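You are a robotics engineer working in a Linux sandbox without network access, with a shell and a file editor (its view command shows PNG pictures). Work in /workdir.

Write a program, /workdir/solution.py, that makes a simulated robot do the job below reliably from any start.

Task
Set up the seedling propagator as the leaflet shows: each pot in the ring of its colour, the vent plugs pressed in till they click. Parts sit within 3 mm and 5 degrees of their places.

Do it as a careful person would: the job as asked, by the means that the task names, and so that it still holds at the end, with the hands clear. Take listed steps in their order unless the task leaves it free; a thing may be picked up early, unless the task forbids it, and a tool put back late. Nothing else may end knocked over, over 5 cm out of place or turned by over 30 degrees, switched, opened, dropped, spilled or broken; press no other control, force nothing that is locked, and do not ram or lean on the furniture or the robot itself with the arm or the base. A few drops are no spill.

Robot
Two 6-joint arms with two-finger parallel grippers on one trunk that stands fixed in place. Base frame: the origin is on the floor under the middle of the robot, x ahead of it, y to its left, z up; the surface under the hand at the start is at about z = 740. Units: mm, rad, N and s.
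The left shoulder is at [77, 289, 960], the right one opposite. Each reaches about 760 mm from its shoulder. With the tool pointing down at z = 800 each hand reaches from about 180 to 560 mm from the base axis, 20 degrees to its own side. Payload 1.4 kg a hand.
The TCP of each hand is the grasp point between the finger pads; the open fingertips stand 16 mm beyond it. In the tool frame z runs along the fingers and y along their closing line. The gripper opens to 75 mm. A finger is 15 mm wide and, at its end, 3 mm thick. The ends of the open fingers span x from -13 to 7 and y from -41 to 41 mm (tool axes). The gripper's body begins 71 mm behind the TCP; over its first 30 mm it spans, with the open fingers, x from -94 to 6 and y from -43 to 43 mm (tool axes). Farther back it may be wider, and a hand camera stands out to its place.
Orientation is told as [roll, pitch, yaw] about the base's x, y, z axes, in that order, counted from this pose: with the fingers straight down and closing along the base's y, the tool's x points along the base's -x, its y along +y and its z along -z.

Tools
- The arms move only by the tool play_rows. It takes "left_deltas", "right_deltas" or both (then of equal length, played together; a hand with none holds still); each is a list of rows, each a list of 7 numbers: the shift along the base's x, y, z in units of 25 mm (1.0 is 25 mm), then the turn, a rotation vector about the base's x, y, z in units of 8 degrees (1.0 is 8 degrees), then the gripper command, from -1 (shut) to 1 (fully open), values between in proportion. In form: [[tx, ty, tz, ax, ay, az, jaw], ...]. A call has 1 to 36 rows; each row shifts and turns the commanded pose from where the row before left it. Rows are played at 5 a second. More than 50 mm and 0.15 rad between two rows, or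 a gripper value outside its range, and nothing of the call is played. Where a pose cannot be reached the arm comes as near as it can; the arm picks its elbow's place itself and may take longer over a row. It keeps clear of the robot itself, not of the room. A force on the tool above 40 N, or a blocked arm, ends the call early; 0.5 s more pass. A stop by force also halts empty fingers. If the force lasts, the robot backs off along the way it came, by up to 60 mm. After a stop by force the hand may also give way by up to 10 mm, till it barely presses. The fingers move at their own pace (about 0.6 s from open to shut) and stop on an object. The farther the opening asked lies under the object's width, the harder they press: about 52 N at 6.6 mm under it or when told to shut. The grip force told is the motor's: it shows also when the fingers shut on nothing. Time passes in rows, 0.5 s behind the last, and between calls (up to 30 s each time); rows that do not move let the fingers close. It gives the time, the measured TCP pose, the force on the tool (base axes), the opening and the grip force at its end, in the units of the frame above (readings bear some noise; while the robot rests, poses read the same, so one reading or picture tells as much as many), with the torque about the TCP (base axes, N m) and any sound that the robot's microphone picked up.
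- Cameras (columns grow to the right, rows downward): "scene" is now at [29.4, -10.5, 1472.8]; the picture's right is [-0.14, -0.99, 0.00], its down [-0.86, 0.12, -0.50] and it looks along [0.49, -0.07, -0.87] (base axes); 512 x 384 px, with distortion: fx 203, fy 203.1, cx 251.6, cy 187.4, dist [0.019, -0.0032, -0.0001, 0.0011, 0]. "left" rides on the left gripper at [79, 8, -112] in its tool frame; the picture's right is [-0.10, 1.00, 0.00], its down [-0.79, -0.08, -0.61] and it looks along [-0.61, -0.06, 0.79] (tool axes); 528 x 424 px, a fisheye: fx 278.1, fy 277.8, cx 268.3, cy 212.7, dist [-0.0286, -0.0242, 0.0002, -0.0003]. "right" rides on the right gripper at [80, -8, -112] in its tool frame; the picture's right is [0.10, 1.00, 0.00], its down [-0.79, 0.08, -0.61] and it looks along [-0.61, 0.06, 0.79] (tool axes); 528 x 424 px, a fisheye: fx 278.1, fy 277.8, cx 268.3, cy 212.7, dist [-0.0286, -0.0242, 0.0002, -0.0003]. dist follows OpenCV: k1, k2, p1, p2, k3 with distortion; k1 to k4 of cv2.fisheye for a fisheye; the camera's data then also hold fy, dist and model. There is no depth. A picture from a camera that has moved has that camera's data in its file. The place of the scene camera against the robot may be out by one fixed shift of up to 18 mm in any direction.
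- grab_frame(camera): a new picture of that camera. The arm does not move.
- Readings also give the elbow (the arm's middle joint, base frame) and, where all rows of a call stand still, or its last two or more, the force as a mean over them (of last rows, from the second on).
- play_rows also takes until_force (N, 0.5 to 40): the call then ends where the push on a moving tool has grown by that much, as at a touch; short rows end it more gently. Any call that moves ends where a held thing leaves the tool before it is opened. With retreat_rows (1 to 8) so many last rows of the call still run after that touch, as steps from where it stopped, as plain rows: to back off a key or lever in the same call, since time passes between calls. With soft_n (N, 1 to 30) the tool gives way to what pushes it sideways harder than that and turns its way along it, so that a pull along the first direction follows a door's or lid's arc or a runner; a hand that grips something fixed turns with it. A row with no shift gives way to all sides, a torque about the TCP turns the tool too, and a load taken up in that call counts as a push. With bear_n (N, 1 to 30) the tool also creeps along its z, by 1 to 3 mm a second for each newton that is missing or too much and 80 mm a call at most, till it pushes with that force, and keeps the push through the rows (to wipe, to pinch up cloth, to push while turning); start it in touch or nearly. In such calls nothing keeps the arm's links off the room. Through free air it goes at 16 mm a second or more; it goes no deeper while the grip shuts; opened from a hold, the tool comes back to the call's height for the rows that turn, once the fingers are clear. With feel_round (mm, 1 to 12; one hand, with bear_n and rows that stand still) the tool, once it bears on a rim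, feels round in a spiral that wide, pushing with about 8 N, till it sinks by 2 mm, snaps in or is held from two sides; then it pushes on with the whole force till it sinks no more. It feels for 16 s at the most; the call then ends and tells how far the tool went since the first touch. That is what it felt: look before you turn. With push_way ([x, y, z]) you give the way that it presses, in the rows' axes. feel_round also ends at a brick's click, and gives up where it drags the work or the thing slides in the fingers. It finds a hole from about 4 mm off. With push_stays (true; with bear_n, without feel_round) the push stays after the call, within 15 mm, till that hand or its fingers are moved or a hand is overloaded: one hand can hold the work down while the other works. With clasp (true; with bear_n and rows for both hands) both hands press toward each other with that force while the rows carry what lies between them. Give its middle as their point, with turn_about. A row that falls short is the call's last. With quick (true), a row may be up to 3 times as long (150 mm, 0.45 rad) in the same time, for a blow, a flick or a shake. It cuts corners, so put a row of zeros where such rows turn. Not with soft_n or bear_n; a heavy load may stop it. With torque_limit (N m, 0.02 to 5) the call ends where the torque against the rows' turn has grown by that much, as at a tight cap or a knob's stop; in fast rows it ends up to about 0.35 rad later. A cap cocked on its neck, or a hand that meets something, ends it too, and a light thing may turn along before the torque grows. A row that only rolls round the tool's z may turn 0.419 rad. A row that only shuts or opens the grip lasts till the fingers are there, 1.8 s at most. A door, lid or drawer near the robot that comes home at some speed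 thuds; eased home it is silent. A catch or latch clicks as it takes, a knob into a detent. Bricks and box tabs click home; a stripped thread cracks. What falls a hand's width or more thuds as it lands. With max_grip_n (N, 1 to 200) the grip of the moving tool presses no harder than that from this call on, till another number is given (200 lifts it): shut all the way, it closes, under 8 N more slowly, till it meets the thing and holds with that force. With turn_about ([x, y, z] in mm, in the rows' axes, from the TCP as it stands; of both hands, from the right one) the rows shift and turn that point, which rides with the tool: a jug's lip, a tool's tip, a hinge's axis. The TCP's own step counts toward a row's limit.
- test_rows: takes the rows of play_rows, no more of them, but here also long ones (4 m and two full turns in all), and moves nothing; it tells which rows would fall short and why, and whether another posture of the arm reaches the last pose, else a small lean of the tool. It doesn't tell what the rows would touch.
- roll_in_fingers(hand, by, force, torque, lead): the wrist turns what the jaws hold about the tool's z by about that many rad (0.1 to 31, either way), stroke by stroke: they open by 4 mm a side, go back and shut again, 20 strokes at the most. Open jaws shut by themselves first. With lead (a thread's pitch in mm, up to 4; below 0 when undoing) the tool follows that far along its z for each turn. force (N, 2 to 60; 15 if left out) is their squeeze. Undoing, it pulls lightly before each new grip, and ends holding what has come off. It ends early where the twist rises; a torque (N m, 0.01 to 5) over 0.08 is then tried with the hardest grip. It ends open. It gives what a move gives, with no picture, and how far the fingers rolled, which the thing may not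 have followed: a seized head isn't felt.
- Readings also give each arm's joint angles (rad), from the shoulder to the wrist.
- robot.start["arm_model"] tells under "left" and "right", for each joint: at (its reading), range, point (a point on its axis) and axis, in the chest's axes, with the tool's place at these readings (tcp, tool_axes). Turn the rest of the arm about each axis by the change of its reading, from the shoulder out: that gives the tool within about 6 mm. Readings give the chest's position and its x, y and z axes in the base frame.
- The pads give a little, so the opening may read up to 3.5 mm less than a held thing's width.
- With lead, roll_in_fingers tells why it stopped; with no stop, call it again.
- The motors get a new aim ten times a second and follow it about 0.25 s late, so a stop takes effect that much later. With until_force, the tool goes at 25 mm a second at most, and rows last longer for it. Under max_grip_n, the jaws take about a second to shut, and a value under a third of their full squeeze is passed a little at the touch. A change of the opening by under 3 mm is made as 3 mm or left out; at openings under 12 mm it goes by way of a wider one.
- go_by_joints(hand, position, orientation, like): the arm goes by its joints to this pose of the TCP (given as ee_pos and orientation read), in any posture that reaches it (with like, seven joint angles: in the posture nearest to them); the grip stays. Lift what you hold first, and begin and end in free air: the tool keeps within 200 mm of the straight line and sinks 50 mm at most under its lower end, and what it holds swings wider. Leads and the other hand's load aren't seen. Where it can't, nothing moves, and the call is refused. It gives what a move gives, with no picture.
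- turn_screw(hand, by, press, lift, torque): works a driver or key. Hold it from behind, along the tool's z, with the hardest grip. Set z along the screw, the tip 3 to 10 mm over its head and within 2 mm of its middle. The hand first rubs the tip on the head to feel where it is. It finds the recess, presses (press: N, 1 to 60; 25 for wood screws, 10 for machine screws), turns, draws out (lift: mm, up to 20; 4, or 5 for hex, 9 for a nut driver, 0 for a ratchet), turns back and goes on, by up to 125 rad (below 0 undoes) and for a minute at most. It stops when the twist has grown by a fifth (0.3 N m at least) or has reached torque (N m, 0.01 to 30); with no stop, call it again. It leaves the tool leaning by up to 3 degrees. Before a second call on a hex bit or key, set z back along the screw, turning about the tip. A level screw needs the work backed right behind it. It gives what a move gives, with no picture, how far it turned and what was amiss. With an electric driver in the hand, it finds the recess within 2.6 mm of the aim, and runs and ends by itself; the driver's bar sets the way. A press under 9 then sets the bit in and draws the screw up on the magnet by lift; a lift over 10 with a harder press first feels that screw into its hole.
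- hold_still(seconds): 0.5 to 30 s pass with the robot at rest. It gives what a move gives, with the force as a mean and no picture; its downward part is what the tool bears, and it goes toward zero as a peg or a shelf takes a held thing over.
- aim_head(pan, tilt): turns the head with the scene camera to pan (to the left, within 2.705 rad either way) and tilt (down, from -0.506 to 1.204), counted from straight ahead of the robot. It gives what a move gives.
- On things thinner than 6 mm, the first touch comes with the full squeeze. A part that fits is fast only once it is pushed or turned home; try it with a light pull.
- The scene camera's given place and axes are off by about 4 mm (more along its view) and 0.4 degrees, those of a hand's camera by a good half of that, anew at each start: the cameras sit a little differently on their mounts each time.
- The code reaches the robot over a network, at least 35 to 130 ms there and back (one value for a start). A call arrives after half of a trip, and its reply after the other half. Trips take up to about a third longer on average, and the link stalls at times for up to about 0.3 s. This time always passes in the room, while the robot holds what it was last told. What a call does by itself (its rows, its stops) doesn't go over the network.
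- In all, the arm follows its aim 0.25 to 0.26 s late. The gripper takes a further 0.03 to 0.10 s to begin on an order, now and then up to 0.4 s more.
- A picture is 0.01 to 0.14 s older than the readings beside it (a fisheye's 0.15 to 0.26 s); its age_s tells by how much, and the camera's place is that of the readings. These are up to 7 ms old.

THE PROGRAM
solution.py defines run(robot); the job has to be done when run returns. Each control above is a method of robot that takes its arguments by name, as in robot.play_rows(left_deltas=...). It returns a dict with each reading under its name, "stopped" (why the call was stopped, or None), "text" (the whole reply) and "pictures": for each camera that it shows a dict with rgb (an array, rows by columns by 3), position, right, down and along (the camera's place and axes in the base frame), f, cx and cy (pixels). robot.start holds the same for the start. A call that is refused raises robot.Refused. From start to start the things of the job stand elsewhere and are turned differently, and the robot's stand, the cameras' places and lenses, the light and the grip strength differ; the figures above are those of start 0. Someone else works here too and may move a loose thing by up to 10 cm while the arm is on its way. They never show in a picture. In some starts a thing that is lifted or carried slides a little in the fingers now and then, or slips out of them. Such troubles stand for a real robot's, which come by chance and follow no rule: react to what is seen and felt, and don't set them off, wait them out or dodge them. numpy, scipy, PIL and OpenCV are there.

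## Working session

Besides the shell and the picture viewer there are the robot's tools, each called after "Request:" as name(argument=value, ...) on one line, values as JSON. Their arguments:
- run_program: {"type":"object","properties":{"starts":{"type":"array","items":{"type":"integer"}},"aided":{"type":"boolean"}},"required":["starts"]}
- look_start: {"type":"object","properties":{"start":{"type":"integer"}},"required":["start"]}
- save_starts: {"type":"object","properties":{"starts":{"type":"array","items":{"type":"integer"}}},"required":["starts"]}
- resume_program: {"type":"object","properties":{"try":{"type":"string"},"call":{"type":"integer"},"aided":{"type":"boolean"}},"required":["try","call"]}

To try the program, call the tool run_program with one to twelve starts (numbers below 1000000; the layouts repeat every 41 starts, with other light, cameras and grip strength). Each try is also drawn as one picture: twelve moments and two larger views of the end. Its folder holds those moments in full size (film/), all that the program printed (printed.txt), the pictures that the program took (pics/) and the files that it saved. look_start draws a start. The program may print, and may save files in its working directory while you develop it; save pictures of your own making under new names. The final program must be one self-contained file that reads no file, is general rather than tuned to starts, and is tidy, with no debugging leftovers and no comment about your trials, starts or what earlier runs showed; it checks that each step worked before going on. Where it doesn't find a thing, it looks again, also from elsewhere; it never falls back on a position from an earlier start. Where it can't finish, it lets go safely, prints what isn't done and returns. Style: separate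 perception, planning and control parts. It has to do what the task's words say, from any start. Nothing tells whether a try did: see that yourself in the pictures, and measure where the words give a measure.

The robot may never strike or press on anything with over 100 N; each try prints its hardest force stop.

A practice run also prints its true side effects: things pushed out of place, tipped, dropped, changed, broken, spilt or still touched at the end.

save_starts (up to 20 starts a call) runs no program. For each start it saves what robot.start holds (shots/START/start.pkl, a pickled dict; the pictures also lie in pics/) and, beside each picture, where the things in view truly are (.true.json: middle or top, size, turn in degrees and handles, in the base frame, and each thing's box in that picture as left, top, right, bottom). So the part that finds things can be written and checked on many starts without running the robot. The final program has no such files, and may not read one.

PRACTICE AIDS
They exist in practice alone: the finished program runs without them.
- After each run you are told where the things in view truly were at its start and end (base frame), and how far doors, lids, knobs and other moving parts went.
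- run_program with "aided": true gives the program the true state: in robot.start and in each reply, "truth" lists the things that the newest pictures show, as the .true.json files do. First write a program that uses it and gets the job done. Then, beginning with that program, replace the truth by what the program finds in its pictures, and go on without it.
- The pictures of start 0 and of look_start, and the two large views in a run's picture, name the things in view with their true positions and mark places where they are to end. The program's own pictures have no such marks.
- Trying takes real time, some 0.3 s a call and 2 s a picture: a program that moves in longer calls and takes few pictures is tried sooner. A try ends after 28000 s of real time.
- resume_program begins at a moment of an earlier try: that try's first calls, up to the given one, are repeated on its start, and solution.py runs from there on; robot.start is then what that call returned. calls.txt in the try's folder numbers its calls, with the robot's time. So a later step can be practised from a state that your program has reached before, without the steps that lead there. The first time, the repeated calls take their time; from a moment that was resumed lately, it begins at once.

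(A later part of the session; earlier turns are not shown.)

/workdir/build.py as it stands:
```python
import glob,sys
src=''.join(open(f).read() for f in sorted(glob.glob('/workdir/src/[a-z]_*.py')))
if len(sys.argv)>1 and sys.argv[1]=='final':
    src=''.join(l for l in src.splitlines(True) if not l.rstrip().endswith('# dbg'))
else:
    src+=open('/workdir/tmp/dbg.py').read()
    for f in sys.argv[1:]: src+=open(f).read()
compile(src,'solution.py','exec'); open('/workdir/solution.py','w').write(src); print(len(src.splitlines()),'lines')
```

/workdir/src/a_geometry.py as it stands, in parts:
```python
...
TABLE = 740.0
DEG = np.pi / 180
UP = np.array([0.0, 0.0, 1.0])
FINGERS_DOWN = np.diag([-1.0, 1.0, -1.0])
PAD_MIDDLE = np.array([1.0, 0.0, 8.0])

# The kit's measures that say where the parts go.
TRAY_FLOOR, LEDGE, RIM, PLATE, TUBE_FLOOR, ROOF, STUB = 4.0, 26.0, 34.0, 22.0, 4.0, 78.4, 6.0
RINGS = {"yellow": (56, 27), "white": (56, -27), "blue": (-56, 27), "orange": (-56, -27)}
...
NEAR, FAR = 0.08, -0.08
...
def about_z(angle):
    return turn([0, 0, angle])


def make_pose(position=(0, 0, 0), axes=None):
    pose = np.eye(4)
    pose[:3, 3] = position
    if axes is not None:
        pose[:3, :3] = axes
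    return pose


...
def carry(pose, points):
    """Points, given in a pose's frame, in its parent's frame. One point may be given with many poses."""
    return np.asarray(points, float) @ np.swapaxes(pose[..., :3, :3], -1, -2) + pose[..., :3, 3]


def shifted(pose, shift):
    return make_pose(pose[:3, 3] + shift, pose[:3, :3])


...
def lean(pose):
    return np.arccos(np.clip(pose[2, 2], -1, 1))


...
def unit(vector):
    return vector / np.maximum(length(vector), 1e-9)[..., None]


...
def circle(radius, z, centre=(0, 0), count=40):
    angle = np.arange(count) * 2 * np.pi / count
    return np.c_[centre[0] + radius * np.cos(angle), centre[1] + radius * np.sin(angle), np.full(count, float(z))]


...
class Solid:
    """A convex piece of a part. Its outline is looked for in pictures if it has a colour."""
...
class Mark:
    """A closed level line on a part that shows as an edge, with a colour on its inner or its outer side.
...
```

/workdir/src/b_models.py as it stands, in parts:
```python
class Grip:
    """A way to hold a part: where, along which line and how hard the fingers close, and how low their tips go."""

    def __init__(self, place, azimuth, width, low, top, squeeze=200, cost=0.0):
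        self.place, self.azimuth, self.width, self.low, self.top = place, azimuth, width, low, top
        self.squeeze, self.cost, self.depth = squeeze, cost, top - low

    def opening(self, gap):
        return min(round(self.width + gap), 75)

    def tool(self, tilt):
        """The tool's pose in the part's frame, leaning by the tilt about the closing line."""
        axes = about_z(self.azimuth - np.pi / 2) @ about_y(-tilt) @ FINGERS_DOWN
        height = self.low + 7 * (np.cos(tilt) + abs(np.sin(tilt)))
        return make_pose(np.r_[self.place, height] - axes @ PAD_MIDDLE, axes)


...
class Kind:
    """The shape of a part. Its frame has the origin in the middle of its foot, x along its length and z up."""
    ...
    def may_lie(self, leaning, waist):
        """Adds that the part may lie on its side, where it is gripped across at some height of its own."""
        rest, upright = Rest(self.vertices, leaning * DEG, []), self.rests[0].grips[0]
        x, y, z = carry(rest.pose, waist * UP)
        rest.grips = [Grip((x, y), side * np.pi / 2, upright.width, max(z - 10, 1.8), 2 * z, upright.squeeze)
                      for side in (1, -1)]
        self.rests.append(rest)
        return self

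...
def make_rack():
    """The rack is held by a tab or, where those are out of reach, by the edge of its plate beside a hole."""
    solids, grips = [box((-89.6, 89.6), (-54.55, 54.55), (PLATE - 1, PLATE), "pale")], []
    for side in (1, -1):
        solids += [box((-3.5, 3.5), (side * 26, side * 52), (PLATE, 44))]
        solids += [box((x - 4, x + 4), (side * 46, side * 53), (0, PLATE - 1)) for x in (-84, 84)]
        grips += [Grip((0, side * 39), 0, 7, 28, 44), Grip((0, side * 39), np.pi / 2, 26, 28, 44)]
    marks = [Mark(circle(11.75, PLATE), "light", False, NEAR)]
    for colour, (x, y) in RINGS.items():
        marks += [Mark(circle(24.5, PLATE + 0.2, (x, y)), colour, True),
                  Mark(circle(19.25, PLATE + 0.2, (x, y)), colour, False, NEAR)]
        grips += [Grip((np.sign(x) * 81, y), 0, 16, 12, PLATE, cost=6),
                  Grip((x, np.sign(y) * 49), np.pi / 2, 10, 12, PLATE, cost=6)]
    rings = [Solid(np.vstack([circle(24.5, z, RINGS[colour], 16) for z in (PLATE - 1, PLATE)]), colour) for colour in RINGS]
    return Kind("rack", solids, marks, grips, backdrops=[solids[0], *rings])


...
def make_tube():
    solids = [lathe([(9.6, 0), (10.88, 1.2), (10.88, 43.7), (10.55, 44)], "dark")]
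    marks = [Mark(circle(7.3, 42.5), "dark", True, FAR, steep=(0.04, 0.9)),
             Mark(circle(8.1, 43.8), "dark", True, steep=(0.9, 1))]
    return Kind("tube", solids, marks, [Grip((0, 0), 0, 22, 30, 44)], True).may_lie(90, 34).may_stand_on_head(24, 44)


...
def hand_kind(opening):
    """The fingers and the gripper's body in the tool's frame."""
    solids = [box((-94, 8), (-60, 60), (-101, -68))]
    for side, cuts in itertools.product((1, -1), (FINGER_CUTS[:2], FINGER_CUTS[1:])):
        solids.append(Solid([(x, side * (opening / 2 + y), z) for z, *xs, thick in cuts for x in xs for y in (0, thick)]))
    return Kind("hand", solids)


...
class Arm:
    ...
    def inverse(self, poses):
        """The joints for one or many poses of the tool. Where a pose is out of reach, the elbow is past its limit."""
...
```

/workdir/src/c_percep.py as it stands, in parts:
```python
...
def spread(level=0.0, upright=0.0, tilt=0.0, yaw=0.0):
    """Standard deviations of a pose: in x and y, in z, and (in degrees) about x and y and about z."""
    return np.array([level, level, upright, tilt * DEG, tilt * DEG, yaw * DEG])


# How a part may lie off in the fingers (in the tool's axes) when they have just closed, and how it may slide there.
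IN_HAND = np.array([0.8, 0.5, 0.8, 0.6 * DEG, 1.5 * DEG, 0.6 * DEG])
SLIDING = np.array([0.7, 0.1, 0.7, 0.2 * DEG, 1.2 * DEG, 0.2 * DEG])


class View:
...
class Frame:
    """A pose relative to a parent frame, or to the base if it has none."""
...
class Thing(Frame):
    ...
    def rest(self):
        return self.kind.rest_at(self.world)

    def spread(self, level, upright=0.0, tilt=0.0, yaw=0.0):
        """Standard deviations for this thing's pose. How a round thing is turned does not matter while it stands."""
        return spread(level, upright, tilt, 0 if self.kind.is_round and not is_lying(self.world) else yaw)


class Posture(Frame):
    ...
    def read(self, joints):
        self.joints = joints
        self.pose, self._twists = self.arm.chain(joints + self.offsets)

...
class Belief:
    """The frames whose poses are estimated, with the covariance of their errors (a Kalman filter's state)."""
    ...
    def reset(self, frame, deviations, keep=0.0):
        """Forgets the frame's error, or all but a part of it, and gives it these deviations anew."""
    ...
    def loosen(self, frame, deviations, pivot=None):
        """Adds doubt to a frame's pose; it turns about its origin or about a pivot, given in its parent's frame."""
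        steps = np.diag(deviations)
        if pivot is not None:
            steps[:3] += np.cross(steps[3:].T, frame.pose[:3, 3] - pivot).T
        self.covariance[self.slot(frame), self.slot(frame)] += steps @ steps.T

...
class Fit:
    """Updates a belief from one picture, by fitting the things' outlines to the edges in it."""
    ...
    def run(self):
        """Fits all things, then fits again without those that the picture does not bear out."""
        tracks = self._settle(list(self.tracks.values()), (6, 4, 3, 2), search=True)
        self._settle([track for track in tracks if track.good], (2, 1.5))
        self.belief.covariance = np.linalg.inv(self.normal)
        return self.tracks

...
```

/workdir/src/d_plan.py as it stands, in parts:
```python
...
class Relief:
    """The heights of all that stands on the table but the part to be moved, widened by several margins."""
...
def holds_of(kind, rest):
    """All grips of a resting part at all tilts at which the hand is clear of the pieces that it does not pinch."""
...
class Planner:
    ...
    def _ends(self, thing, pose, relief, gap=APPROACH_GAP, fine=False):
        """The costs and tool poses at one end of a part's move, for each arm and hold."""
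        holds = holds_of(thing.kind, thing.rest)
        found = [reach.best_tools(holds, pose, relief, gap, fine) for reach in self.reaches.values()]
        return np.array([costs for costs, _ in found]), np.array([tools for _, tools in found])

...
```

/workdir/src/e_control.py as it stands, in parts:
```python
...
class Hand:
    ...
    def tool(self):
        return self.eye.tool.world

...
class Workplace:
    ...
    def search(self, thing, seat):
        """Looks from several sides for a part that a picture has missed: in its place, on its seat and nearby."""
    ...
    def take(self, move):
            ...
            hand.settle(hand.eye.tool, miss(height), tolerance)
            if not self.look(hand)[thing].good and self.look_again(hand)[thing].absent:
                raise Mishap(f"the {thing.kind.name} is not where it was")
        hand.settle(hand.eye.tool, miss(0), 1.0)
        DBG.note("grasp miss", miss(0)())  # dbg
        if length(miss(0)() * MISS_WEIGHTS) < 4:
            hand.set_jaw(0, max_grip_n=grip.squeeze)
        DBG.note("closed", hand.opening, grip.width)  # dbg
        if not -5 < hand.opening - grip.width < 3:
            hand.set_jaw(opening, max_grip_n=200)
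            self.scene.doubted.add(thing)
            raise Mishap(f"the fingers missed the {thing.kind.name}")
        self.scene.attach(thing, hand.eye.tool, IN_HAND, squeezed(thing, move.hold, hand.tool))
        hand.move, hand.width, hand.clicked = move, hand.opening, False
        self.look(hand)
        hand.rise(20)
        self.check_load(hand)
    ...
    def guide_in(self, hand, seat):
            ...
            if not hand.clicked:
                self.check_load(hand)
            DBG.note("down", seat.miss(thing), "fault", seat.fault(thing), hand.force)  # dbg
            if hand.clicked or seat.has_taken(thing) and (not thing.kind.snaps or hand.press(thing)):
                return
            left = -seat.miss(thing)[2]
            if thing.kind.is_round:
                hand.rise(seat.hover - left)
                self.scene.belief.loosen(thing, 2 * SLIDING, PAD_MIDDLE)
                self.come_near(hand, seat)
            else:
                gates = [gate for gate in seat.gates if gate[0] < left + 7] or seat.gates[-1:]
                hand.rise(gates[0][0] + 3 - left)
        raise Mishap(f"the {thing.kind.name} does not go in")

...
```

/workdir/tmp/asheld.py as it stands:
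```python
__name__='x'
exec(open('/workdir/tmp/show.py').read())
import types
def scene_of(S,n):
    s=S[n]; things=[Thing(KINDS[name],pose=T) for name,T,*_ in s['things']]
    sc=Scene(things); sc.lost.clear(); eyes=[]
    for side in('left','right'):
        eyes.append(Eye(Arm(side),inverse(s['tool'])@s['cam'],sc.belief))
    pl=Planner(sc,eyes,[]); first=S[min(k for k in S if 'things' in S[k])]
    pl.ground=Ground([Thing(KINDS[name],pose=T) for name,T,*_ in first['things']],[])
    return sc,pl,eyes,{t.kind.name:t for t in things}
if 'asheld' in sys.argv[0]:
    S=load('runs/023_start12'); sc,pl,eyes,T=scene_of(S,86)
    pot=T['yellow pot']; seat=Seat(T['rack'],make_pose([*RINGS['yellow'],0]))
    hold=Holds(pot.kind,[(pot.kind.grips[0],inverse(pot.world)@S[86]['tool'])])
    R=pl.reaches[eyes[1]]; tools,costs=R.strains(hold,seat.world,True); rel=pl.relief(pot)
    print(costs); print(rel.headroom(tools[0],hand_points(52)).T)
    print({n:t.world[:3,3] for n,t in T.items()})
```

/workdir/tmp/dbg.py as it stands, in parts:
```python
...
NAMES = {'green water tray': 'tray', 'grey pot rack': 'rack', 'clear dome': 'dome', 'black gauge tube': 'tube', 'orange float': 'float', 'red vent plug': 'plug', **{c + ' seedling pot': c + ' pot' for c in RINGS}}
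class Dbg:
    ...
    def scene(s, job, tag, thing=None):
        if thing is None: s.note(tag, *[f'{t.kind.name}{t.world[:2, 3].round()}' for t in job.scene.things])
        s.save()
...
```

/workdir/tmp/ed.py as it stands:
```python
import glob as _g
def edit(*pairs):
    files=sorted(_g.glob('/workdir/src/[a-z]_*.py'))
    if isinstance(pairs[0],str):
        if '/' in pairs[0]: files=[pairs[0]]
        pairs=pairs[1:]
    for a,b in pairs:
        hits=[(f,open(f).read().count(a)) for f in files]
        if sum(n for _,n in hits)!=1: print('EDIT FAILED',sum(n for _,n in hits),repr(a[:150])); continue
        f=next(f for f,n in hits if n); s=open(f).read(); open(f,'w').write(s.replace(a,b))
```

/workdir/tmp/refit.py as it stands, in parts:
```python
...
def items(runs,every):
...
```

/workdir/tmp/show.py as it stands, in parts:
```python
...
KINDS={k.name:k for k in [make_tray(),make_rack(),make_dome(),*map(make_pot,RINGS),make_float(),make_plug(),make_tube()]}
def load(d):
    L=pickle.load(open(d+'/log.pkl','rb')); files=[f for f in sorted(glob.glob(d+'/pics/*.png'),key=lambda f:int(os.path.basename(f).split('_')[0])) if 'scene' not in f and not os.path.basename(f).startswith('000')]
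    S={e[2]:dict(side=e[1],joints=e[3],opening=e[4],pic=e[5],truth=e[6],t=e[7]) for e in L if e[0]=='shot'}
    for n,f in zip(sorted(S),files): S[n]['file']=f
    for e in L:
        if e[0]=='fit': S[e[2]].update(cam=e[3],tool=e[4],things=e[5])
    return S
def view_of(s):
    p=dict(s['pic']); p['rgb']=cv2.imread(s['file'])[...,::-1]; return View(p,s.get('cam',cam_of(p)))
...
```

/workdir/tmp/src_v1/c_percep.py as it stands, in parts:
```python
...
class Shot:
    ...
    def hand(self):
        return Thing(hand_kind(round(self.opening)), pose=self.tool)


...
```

```bash
cd /workdir && export OMP_NUM_THREADS=1 && python tmp/show.py 029_start45 1.25 4 27:tube:75 29:tube:75 31:tube:75 33:tube:75 35:tube:75 37:tube:75 55:tube:75 58:tube:75 60:tube:75 62:tube:75 66:tube:75 72:tube:75
```

```text
(no output)
```

View /workdir/tmp/m.png

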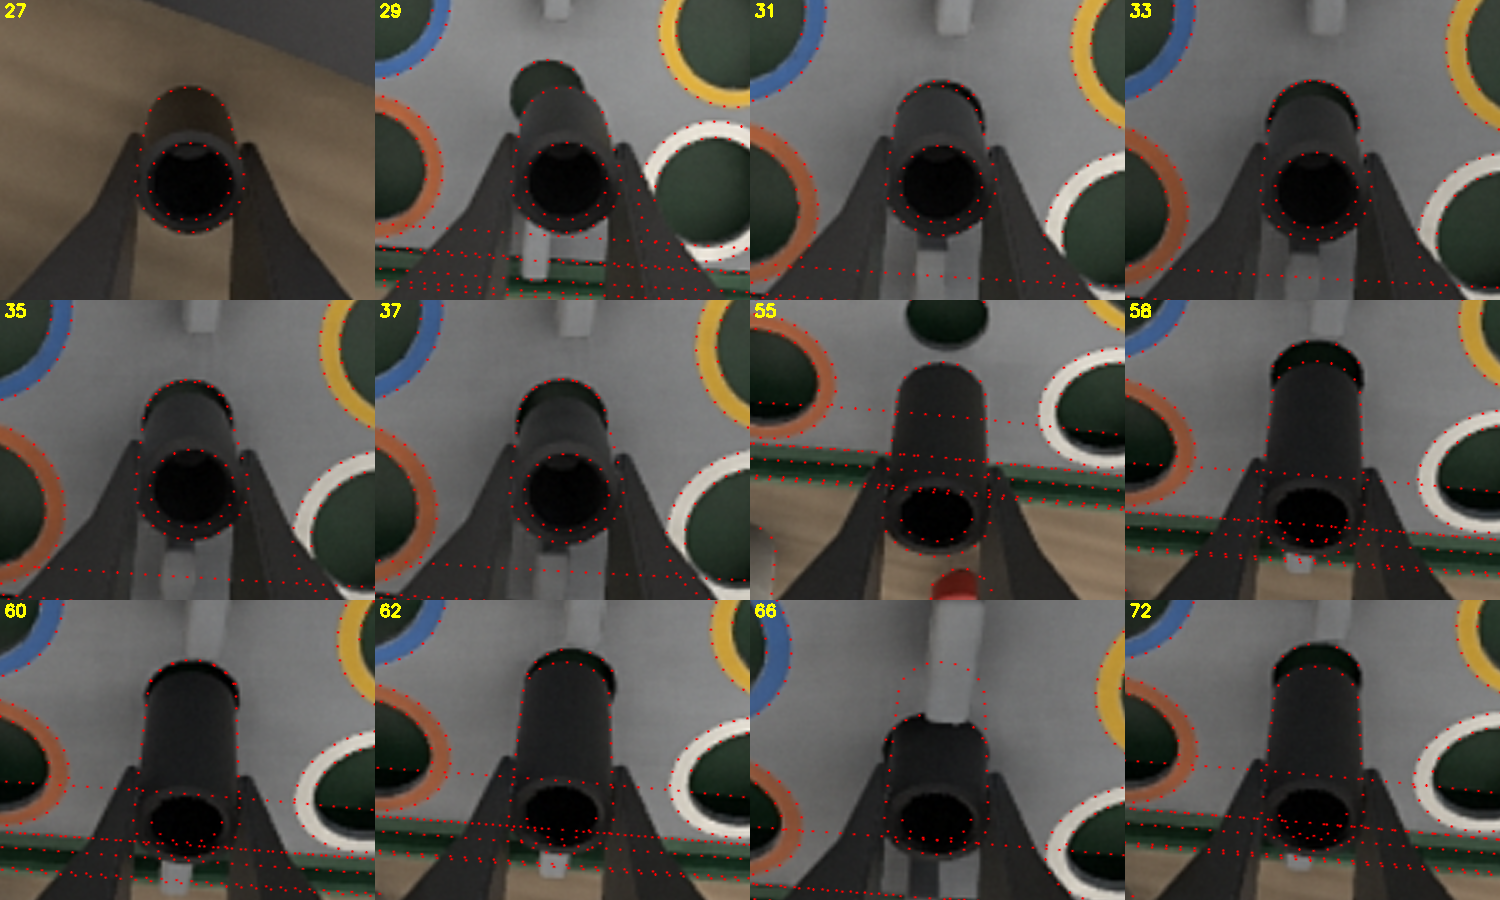

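```bash
cd /workdir && export OMP_NUM_THREADS=1 && cat > tmp/tubere.py <<'E'
# replays the in-hand tracking of the tube over logged shots (camera and rack as logged)
exec(open('/workdir/tmp/asheld.py').read().split("if 'asheld'")[0])
import re
name=sys.argv[1]; nm=[k for k,v in NAMES.items() if v==name][0]; allerr=[]
for d in sys.argv[2:]:
  T=open(f'runs/{d}/dbg.txt').read(); S=load('runs/'+d)
  for blk in T.split(' MOVE ')[1:]:
    if not blk.startswith(name) or ' down [' not in blk: continue
    L=blk.splitlines(); i0=[i for i,l in enumerate(L) if ' closed ' in l][0]; i1=[i for i,l in enumerate(L) if ' down [' in l][0]
    ns=[int(m[1]) for l in L[i0:i1] for m in [re.search(r' #(\d+) ',l)] if m]; out=[]; tool=Frame(); th=None; B=Belief()
    for k,n in enumerate(ns):
        s=S[n]; tool.pose=s['tool']; W=[Thing(KINDS[k_],pose=T_) for k_,T_,*_ in s['things']]; own=[t for t in W if t.kind.name==name][0]
        if th is None: th=Thing(own.kind,tool,inverse(s['tool'])@own.world); B.reset(th,IN_HAND)
        if k in(1,2) or n==ns[-1]: B.loosen(th,SLIDING,PAD_MIDDLE)
        B.loosen(th,th.spread(0.08))
        t=Fit(view_of(s),Frame(pose=s['cam']),B,[th],[x for x in W if x is not own]+[Thing(hand_kind(round(s['opening'])),pose=s['tool'])]).run()[th]
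        TT={NAMES.get(x['name']):x for x in s['truth']}
        if k>=3 and name in TT and 'rack' in TT:
            rk=[x for x in W if x.kind.name=='rack'][0]; e=(th.middle-TT[name]['centre'])-(carry(rk.world,22*UP)-TT['rack']['centre']); ah=unit((th.middle-s['cam'][:3,3])*[1,1,0])
            out.append([e@ah,e@np.cross(UP,ah),e[2],t.match,t.count,lean(th.world)/DEG-TT[name]['tilt']])
    allerr.append(out[-1]); allerr.append(out[-2])
    if np.abs(out[-1][:3]).max()>1.6: print(d,np.array(out[-1]).round(1))
np.set_printoptions(precision=2); print(np.mean(allerr,0),np.std(allerr,0))
E
R=$(ls runs | grep -E "^(023|028|029)"); python tmp/tubere.py tube $R; cat > tmp/e.py <<'E'
exec(open('tmp/ed.py').read())
edit(('''    rings = [Solid(np.vstack([circle(24.5, z, RINGS[colour], 16) for z in (PLATE - 1, PLATE)]), colour) for colour in RINGS]
    return Kind("rack", solids, marks, grips, backdrops=[solids[0], *rings])
''','''    disks = [(24.5, place, colour) for colour, place in RINGS.items()] + [(12.5, (0, 0), "dark")]
    disks = [Solid(np.vstack([circle(radius, z, place, 16) for z in (PLATE - 1, PLATE)]), colour)
             for radius, place, colour in disks]
    return Kind("rack", solids, marks, grips, backdrops=[solids[0], *disks])
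'''),
('''    marks = [Mark(circle(7.3, 42.5), "dark", True, FAR, steep=(0.04, 0.9)),
             Mark(circle(8.1, 43.8), "dark", True, steep=(0.9, 1))]
''','''    marks = [Mark(circle(7.3, 42.5), "light", False, FAR, steep=(0.04, 0.9)),
             Mark(circle(8.1, 43.8), "light", False, steep=(0.9, 1))]
'''),
('self.scene.belief.loosen(thing, 2 * SLIDING, PAD_MIDDLE)','self.scene.belief.loosen(thing, TURNING, PAD_MIDDLE)'),
('''# How a part may lie off in the fingers (in the tool's axes) when they have just closed, and how it may slide there.
''','''# How a part may lie off in the fingers (in the tool's axes) when they have just closed, how it may slide there, and
# how it may turn there when it catches on something.
'''),
('''SLIDING = np.array([0.7, 0.1, 0.7, 0.2 * DEG, 1.2 * DEG, 0.2 * DEG])
''','''SLIDING = np.array([0.7, 0.1, 0.7, 0.2 * DEG, 1.2 * DEG, 0.2 * DEG])
TURNING = np.array([0, 0, 0, 0, 3 * DEG, 0])
'''))
E
python tmp/e.py; python tmp/tubere.py tube $R
```

```text
023_start5 [ 1.1 -0.7 -1.7  0.6 20.  -2.2]
028_start25 [ 2.   0.3 -0.9  0.7 24.  -1.8]
029_start45 [-3.6  0.   1.6  0.8 68.   2.4]
029_start45 [-2.3  0.3 -0.7  0.7 50.  -0.9]
029_start57 [-0.9 -0.4 -1.6  0.5 26.  -1.4]
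029_start61 [ 2.   0.1 -2.5  0.9 23.  -3.9]
[ 0.42 -0.03 -0.66  0.7  40.16 -1.51] [ 1.14  0.45  0.75  0.14 15.74  1.11]
028_start0 [ 2.1  0.1 -1.1  0.9 33.  -1.1]
029_start61 [ 1.5  0.1 -1.7  0.9 23.  -2. ]
[ 0.38 -0.06 -0.23  0.79 32.16 -1.18] [0.79 0.45 0.67 0.16 9.44 0.89]
```

```bash
cd /workdir && export OMP_NUM_THREADS=1 && cat > tmp/e.py <<'E'
exec(open('tmp/ed.py').read())
edit(('''    """A way to hold a part: where, along which line and how hard the fingers close, and how low their tips go."""

    def __init__(self, place, azimuth, width, low, top, squeeze=200, cost=0.0):
        self.place, self.azimuth, self.width, self.low, self.top = place, azimuth, width, low, top
        self.squeeze, self.cost, self.depth = squeeze, cost, top - low

    def opening(self, gap):
        return min(round(self.width + gap), 75)
''','''    """A way to hold a part: where, along which line and how hard the fingers close, and how low their tips go.

    Fingers that come askew need more room, and turn the part as they close.
    """

    def __init__(self, place, azimuth, width, low, top, squeeze=200, cost=0.0, skew=0.0):
        self.place, self.azimuth, self.width, self.low, self.top = place, azimuth + skew, width, low, top
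        self.squeeze, self.cost, self.depth = squeeze, cost + 10 * abs(skew), top - low
        self.span = (width + FINGER_WIDTH * abs(np.sin(skew))) / np.cos(skew)

    def opening(self, gap):
        return min(round(self.span + gap), 75)
'''),
('''        rest.grips = [Grip((x, y), side * np.pi / 2, upright.width, max(z - 10, 1.8), 2 * z, upright.squeeze)
                      for side in (1, -1)]
''','''        rest.grips = [Grip((x, y), side * np.pi / 2, upright.width, max(z - 10, 1.8), 2 * z, upright.squeeze, skew=skew * DEG)
                      for side in (1, -1) for skew in (0, 25, -25, 45, -45)]
'''),
('PAD_MIDDLE = np.array([1.0, 0.0, 8.0])\n','PAD_MIDDLE, FINGER_WIDTH = np.array([1.0, 0.0, 8.0]), 15.0\n'),
('if not -5 < hand.opening - grip.width < 3:','if not grip.width - 5 < hand.opening < grip.span + 3:'))
E
python tmp/e.py; cat > tmp/cover.py <<'E'
exec(open('/workdir/tmp/asheld.py').read().split("if 'asheld'")[0])
S=load('runs/029_start70'); sc,pl,eyes,T=scene_of(S,20)
rel=Relief(pl.ground,[],None); 
for name in sys.argv[1:]:
  k=KINDS[name]; rest=k.rests[1]; H=holds_of(k,rest); print(name)
  for x,y in [(190,-380),(205,-380),(220,-380),(200,-100),(230,-100),(560,-300),(620,-300),(680,-300),(600,0),(660,0)]:
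    out=[]
    for a in range(0,360,30):
        p=make_pose([x,y,TABLE],about_z(a*DEG))@rest.pose; p=shifted(p,(np.r_[x,y,0]-carry(p,k.hull.centre*[1,1,0.7]))*[1,1,0]); th=Thing(k,pose=p)
        c,_=pl._ends(th,p,Relief(pl.ground,[],th)); i=np.unravel_index(np.argmin(c),c.shape); g=H.grips[i[1]]
        out.append(f"{c.min():4.1f}{' ' if g.span==g.width else '*' if g.cost<5 else '#'}")
    print(x,y,*out)
E
python tmp/cover.py "blue pot" float
```

```text
blue pot
190 -380  0.8   1.6   9.5#  inf   inf   inf   inf   inf   inf   inf   9.3#  1.7 
205 -380  0.6   0.6   1.7   inf   9.3#  5.7*  1.6   5.7*  9.3#  inf   1.6   0.8 
220 -380  0.4   0.3   0.9   5.3*  1.6   1.6   0.8   1.1   1.7   5.2*  0.9   0.4 
200 -100  0.8   0.8   5.9*  inf  12.1#  8.1*  4.2   7.9* 11.8#  inf   5.8*  1.0 
230 -100  0.3   0.3   0.5   4.5*  1.2   0.8   0.8   0.6   1.2   4.5*  0.6   0.3 
560 -300  0.0   0.0   0.0   0.1   0.0   0.0   0.0   0.0   0.0   0.1   0.0   0.0 
620 -300  0.2   0.3   0.8   4.4*  0.5   0.1   0.1   0.1   0.5   4.4*  0.8   0.3 
680 -300  1.0   1.5   5.0*  5.3*  4.9*  0.7   0.6   0.7   4.8*  5.5*  5.1*  1.5 
600 0  1.2   1.0   1.4   4.9*  0.7   0.5   0.7   0.5   0.7   4.8*  1.4   1.0 
660 0  6.9*  2.7   6.7*  6.4*  2.9   1.6   2.3   1.6   2.9   6.2*  6.9*  2.7 
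float
190 -380  0.6   0.6   4.4   inf   inf   inf   inf   inf   inf   inf   4.4   0.6 
205 -380  0.6   0.6   1.2   9.5#  inf   inf   inf   inf   inf   9.5#  1.2   0.6 
220 -380  0.4   0.6   0.6   6.2*  6.2*  6.2*  4.4   6.2*  6.0*  6.2*  0.6   0.6 
200 -100  0.6   0.6   1.9   inf   inf   inf   inf   inf   inf   inf   1.4   0.6 
230 -100  0.3   0.4   0.4   5.3*  2.0   1.9   1.2   1.6   2.0   5.3*  0.5   0.4 
560 -300  0.0   0.0   0.1   0.1   0.1   0.0   0.0   0.0   0.1   0.1   0.1   0.0 
620 -300  0.4   0.4   1.1   5.1*  0.3   0.0   0.0   0.0   0.3   5.1*  1.1   0.4 
680 -300  1.6   2.0   6.0*  9.5#  5.2*  0.4   0.4   0.4   5.2*  9.5#  6.0*  2.0 
600 0  1.8   1.6   1.9   5.2*  0.4   0.3   0.4   0.3   0.4   5.2*  1.9   1.6 
660 0  inf  15.4#  inf   9.7#  2.3   1.0   1.6   1.0   2.1   9.7#  inf  15.4#
```

```bash
cd /workdir && export OMP_NUM_THREADS=1 OPENBLAS_NUM_THREADS=1 && python build.py && wc -l src/*.py solution.py && ls tmp | head -100 && time python tmp/smoke.py 028_start6 45 4 | tail -20
```

```text
2185 lines
   199 src/a_geometry.py
   287 src/b_models.py
   649 src/c_percep.py
   391 src/d_plan.py
   616 src/e_control.py
  2185 solution.py
  4327 total
G.json
G2.json
armerr.py
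armerr2.py
asheld.py
band.py
base.py
c_percep_old.py
corner.py
cover.py
creep.py
dbg.py
dettest.py
dev.py
dimfit.py
domebias2.py
e.py
ed.py
exp1.py
exp2.py
exp3.py
exp_osc.py
exp_see.py
exp_top.py
f0.txt
f1.txt
f_old.txt
fake.py
fake_lie.py
fake_lie2.py
fake_top.py
fakeall.sh
fing.py
finger.pkl
fingerfit.py
geo.py
geomfit.py
geomfit2.py
jcheck.py
kin.py
kinds_dev.py
kp.py
lagfit.py
late.py
layouts.pkl
links.py
m.png
m1.png
m2.png
m3.png
mont.py
o.py
o1.txt
o2.txt
osc.py
peck.py
plantest.py
plays.py
plot.py
plot2.py
potbias2.py
potstat.py
rackbias.py
rackbias2.py
rackfit.py
rackviews.pkl
refit.py
refit2.py
rep.py
s1.pkl
s2.pkl
sagtest.py
seatedtest.py
selfcol.py
selfhit.py
show.py
slips.py
smoke.py
src_016
src_018
src_023
src_v1
steps.py
sum.py
surv.py
surv2.py
t.py
tilt.py
truecam.py
tubere.py
vis.py
x_ring.py
x_sync.py
Trying again: the rack cannot be put down as it is held.
 198.2   #43 m5 rack 419/0.83 e[-0.4 -1.4 -0.6]y0.4t0.2/0 tray 232/0.90 e[-0.4 -0.9  0.1]y0.2t0.1/0
 199.6   #44 m1 rack 418/0.94 e[ 0.3 -1.8 -0.4]y0.3t0.3/0 tray 382/0.77 e[-0.3 -0.8  0.2]y0.2t0.1/0
 200.8   #45 m1 rack 418/0.94 e[ 0.1 -1.3  0.1]y0.2t0.1/0 tray 382/0.77 e[-0.3 -0.8  0.3]y0.2t0.1/0
 202.0 entered [0.1 0.  2.5][-0.3  0.5 -0. ] [0 0 0]

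real	0m54.380s
user	0m53.981s
sys	0m0.903s
```

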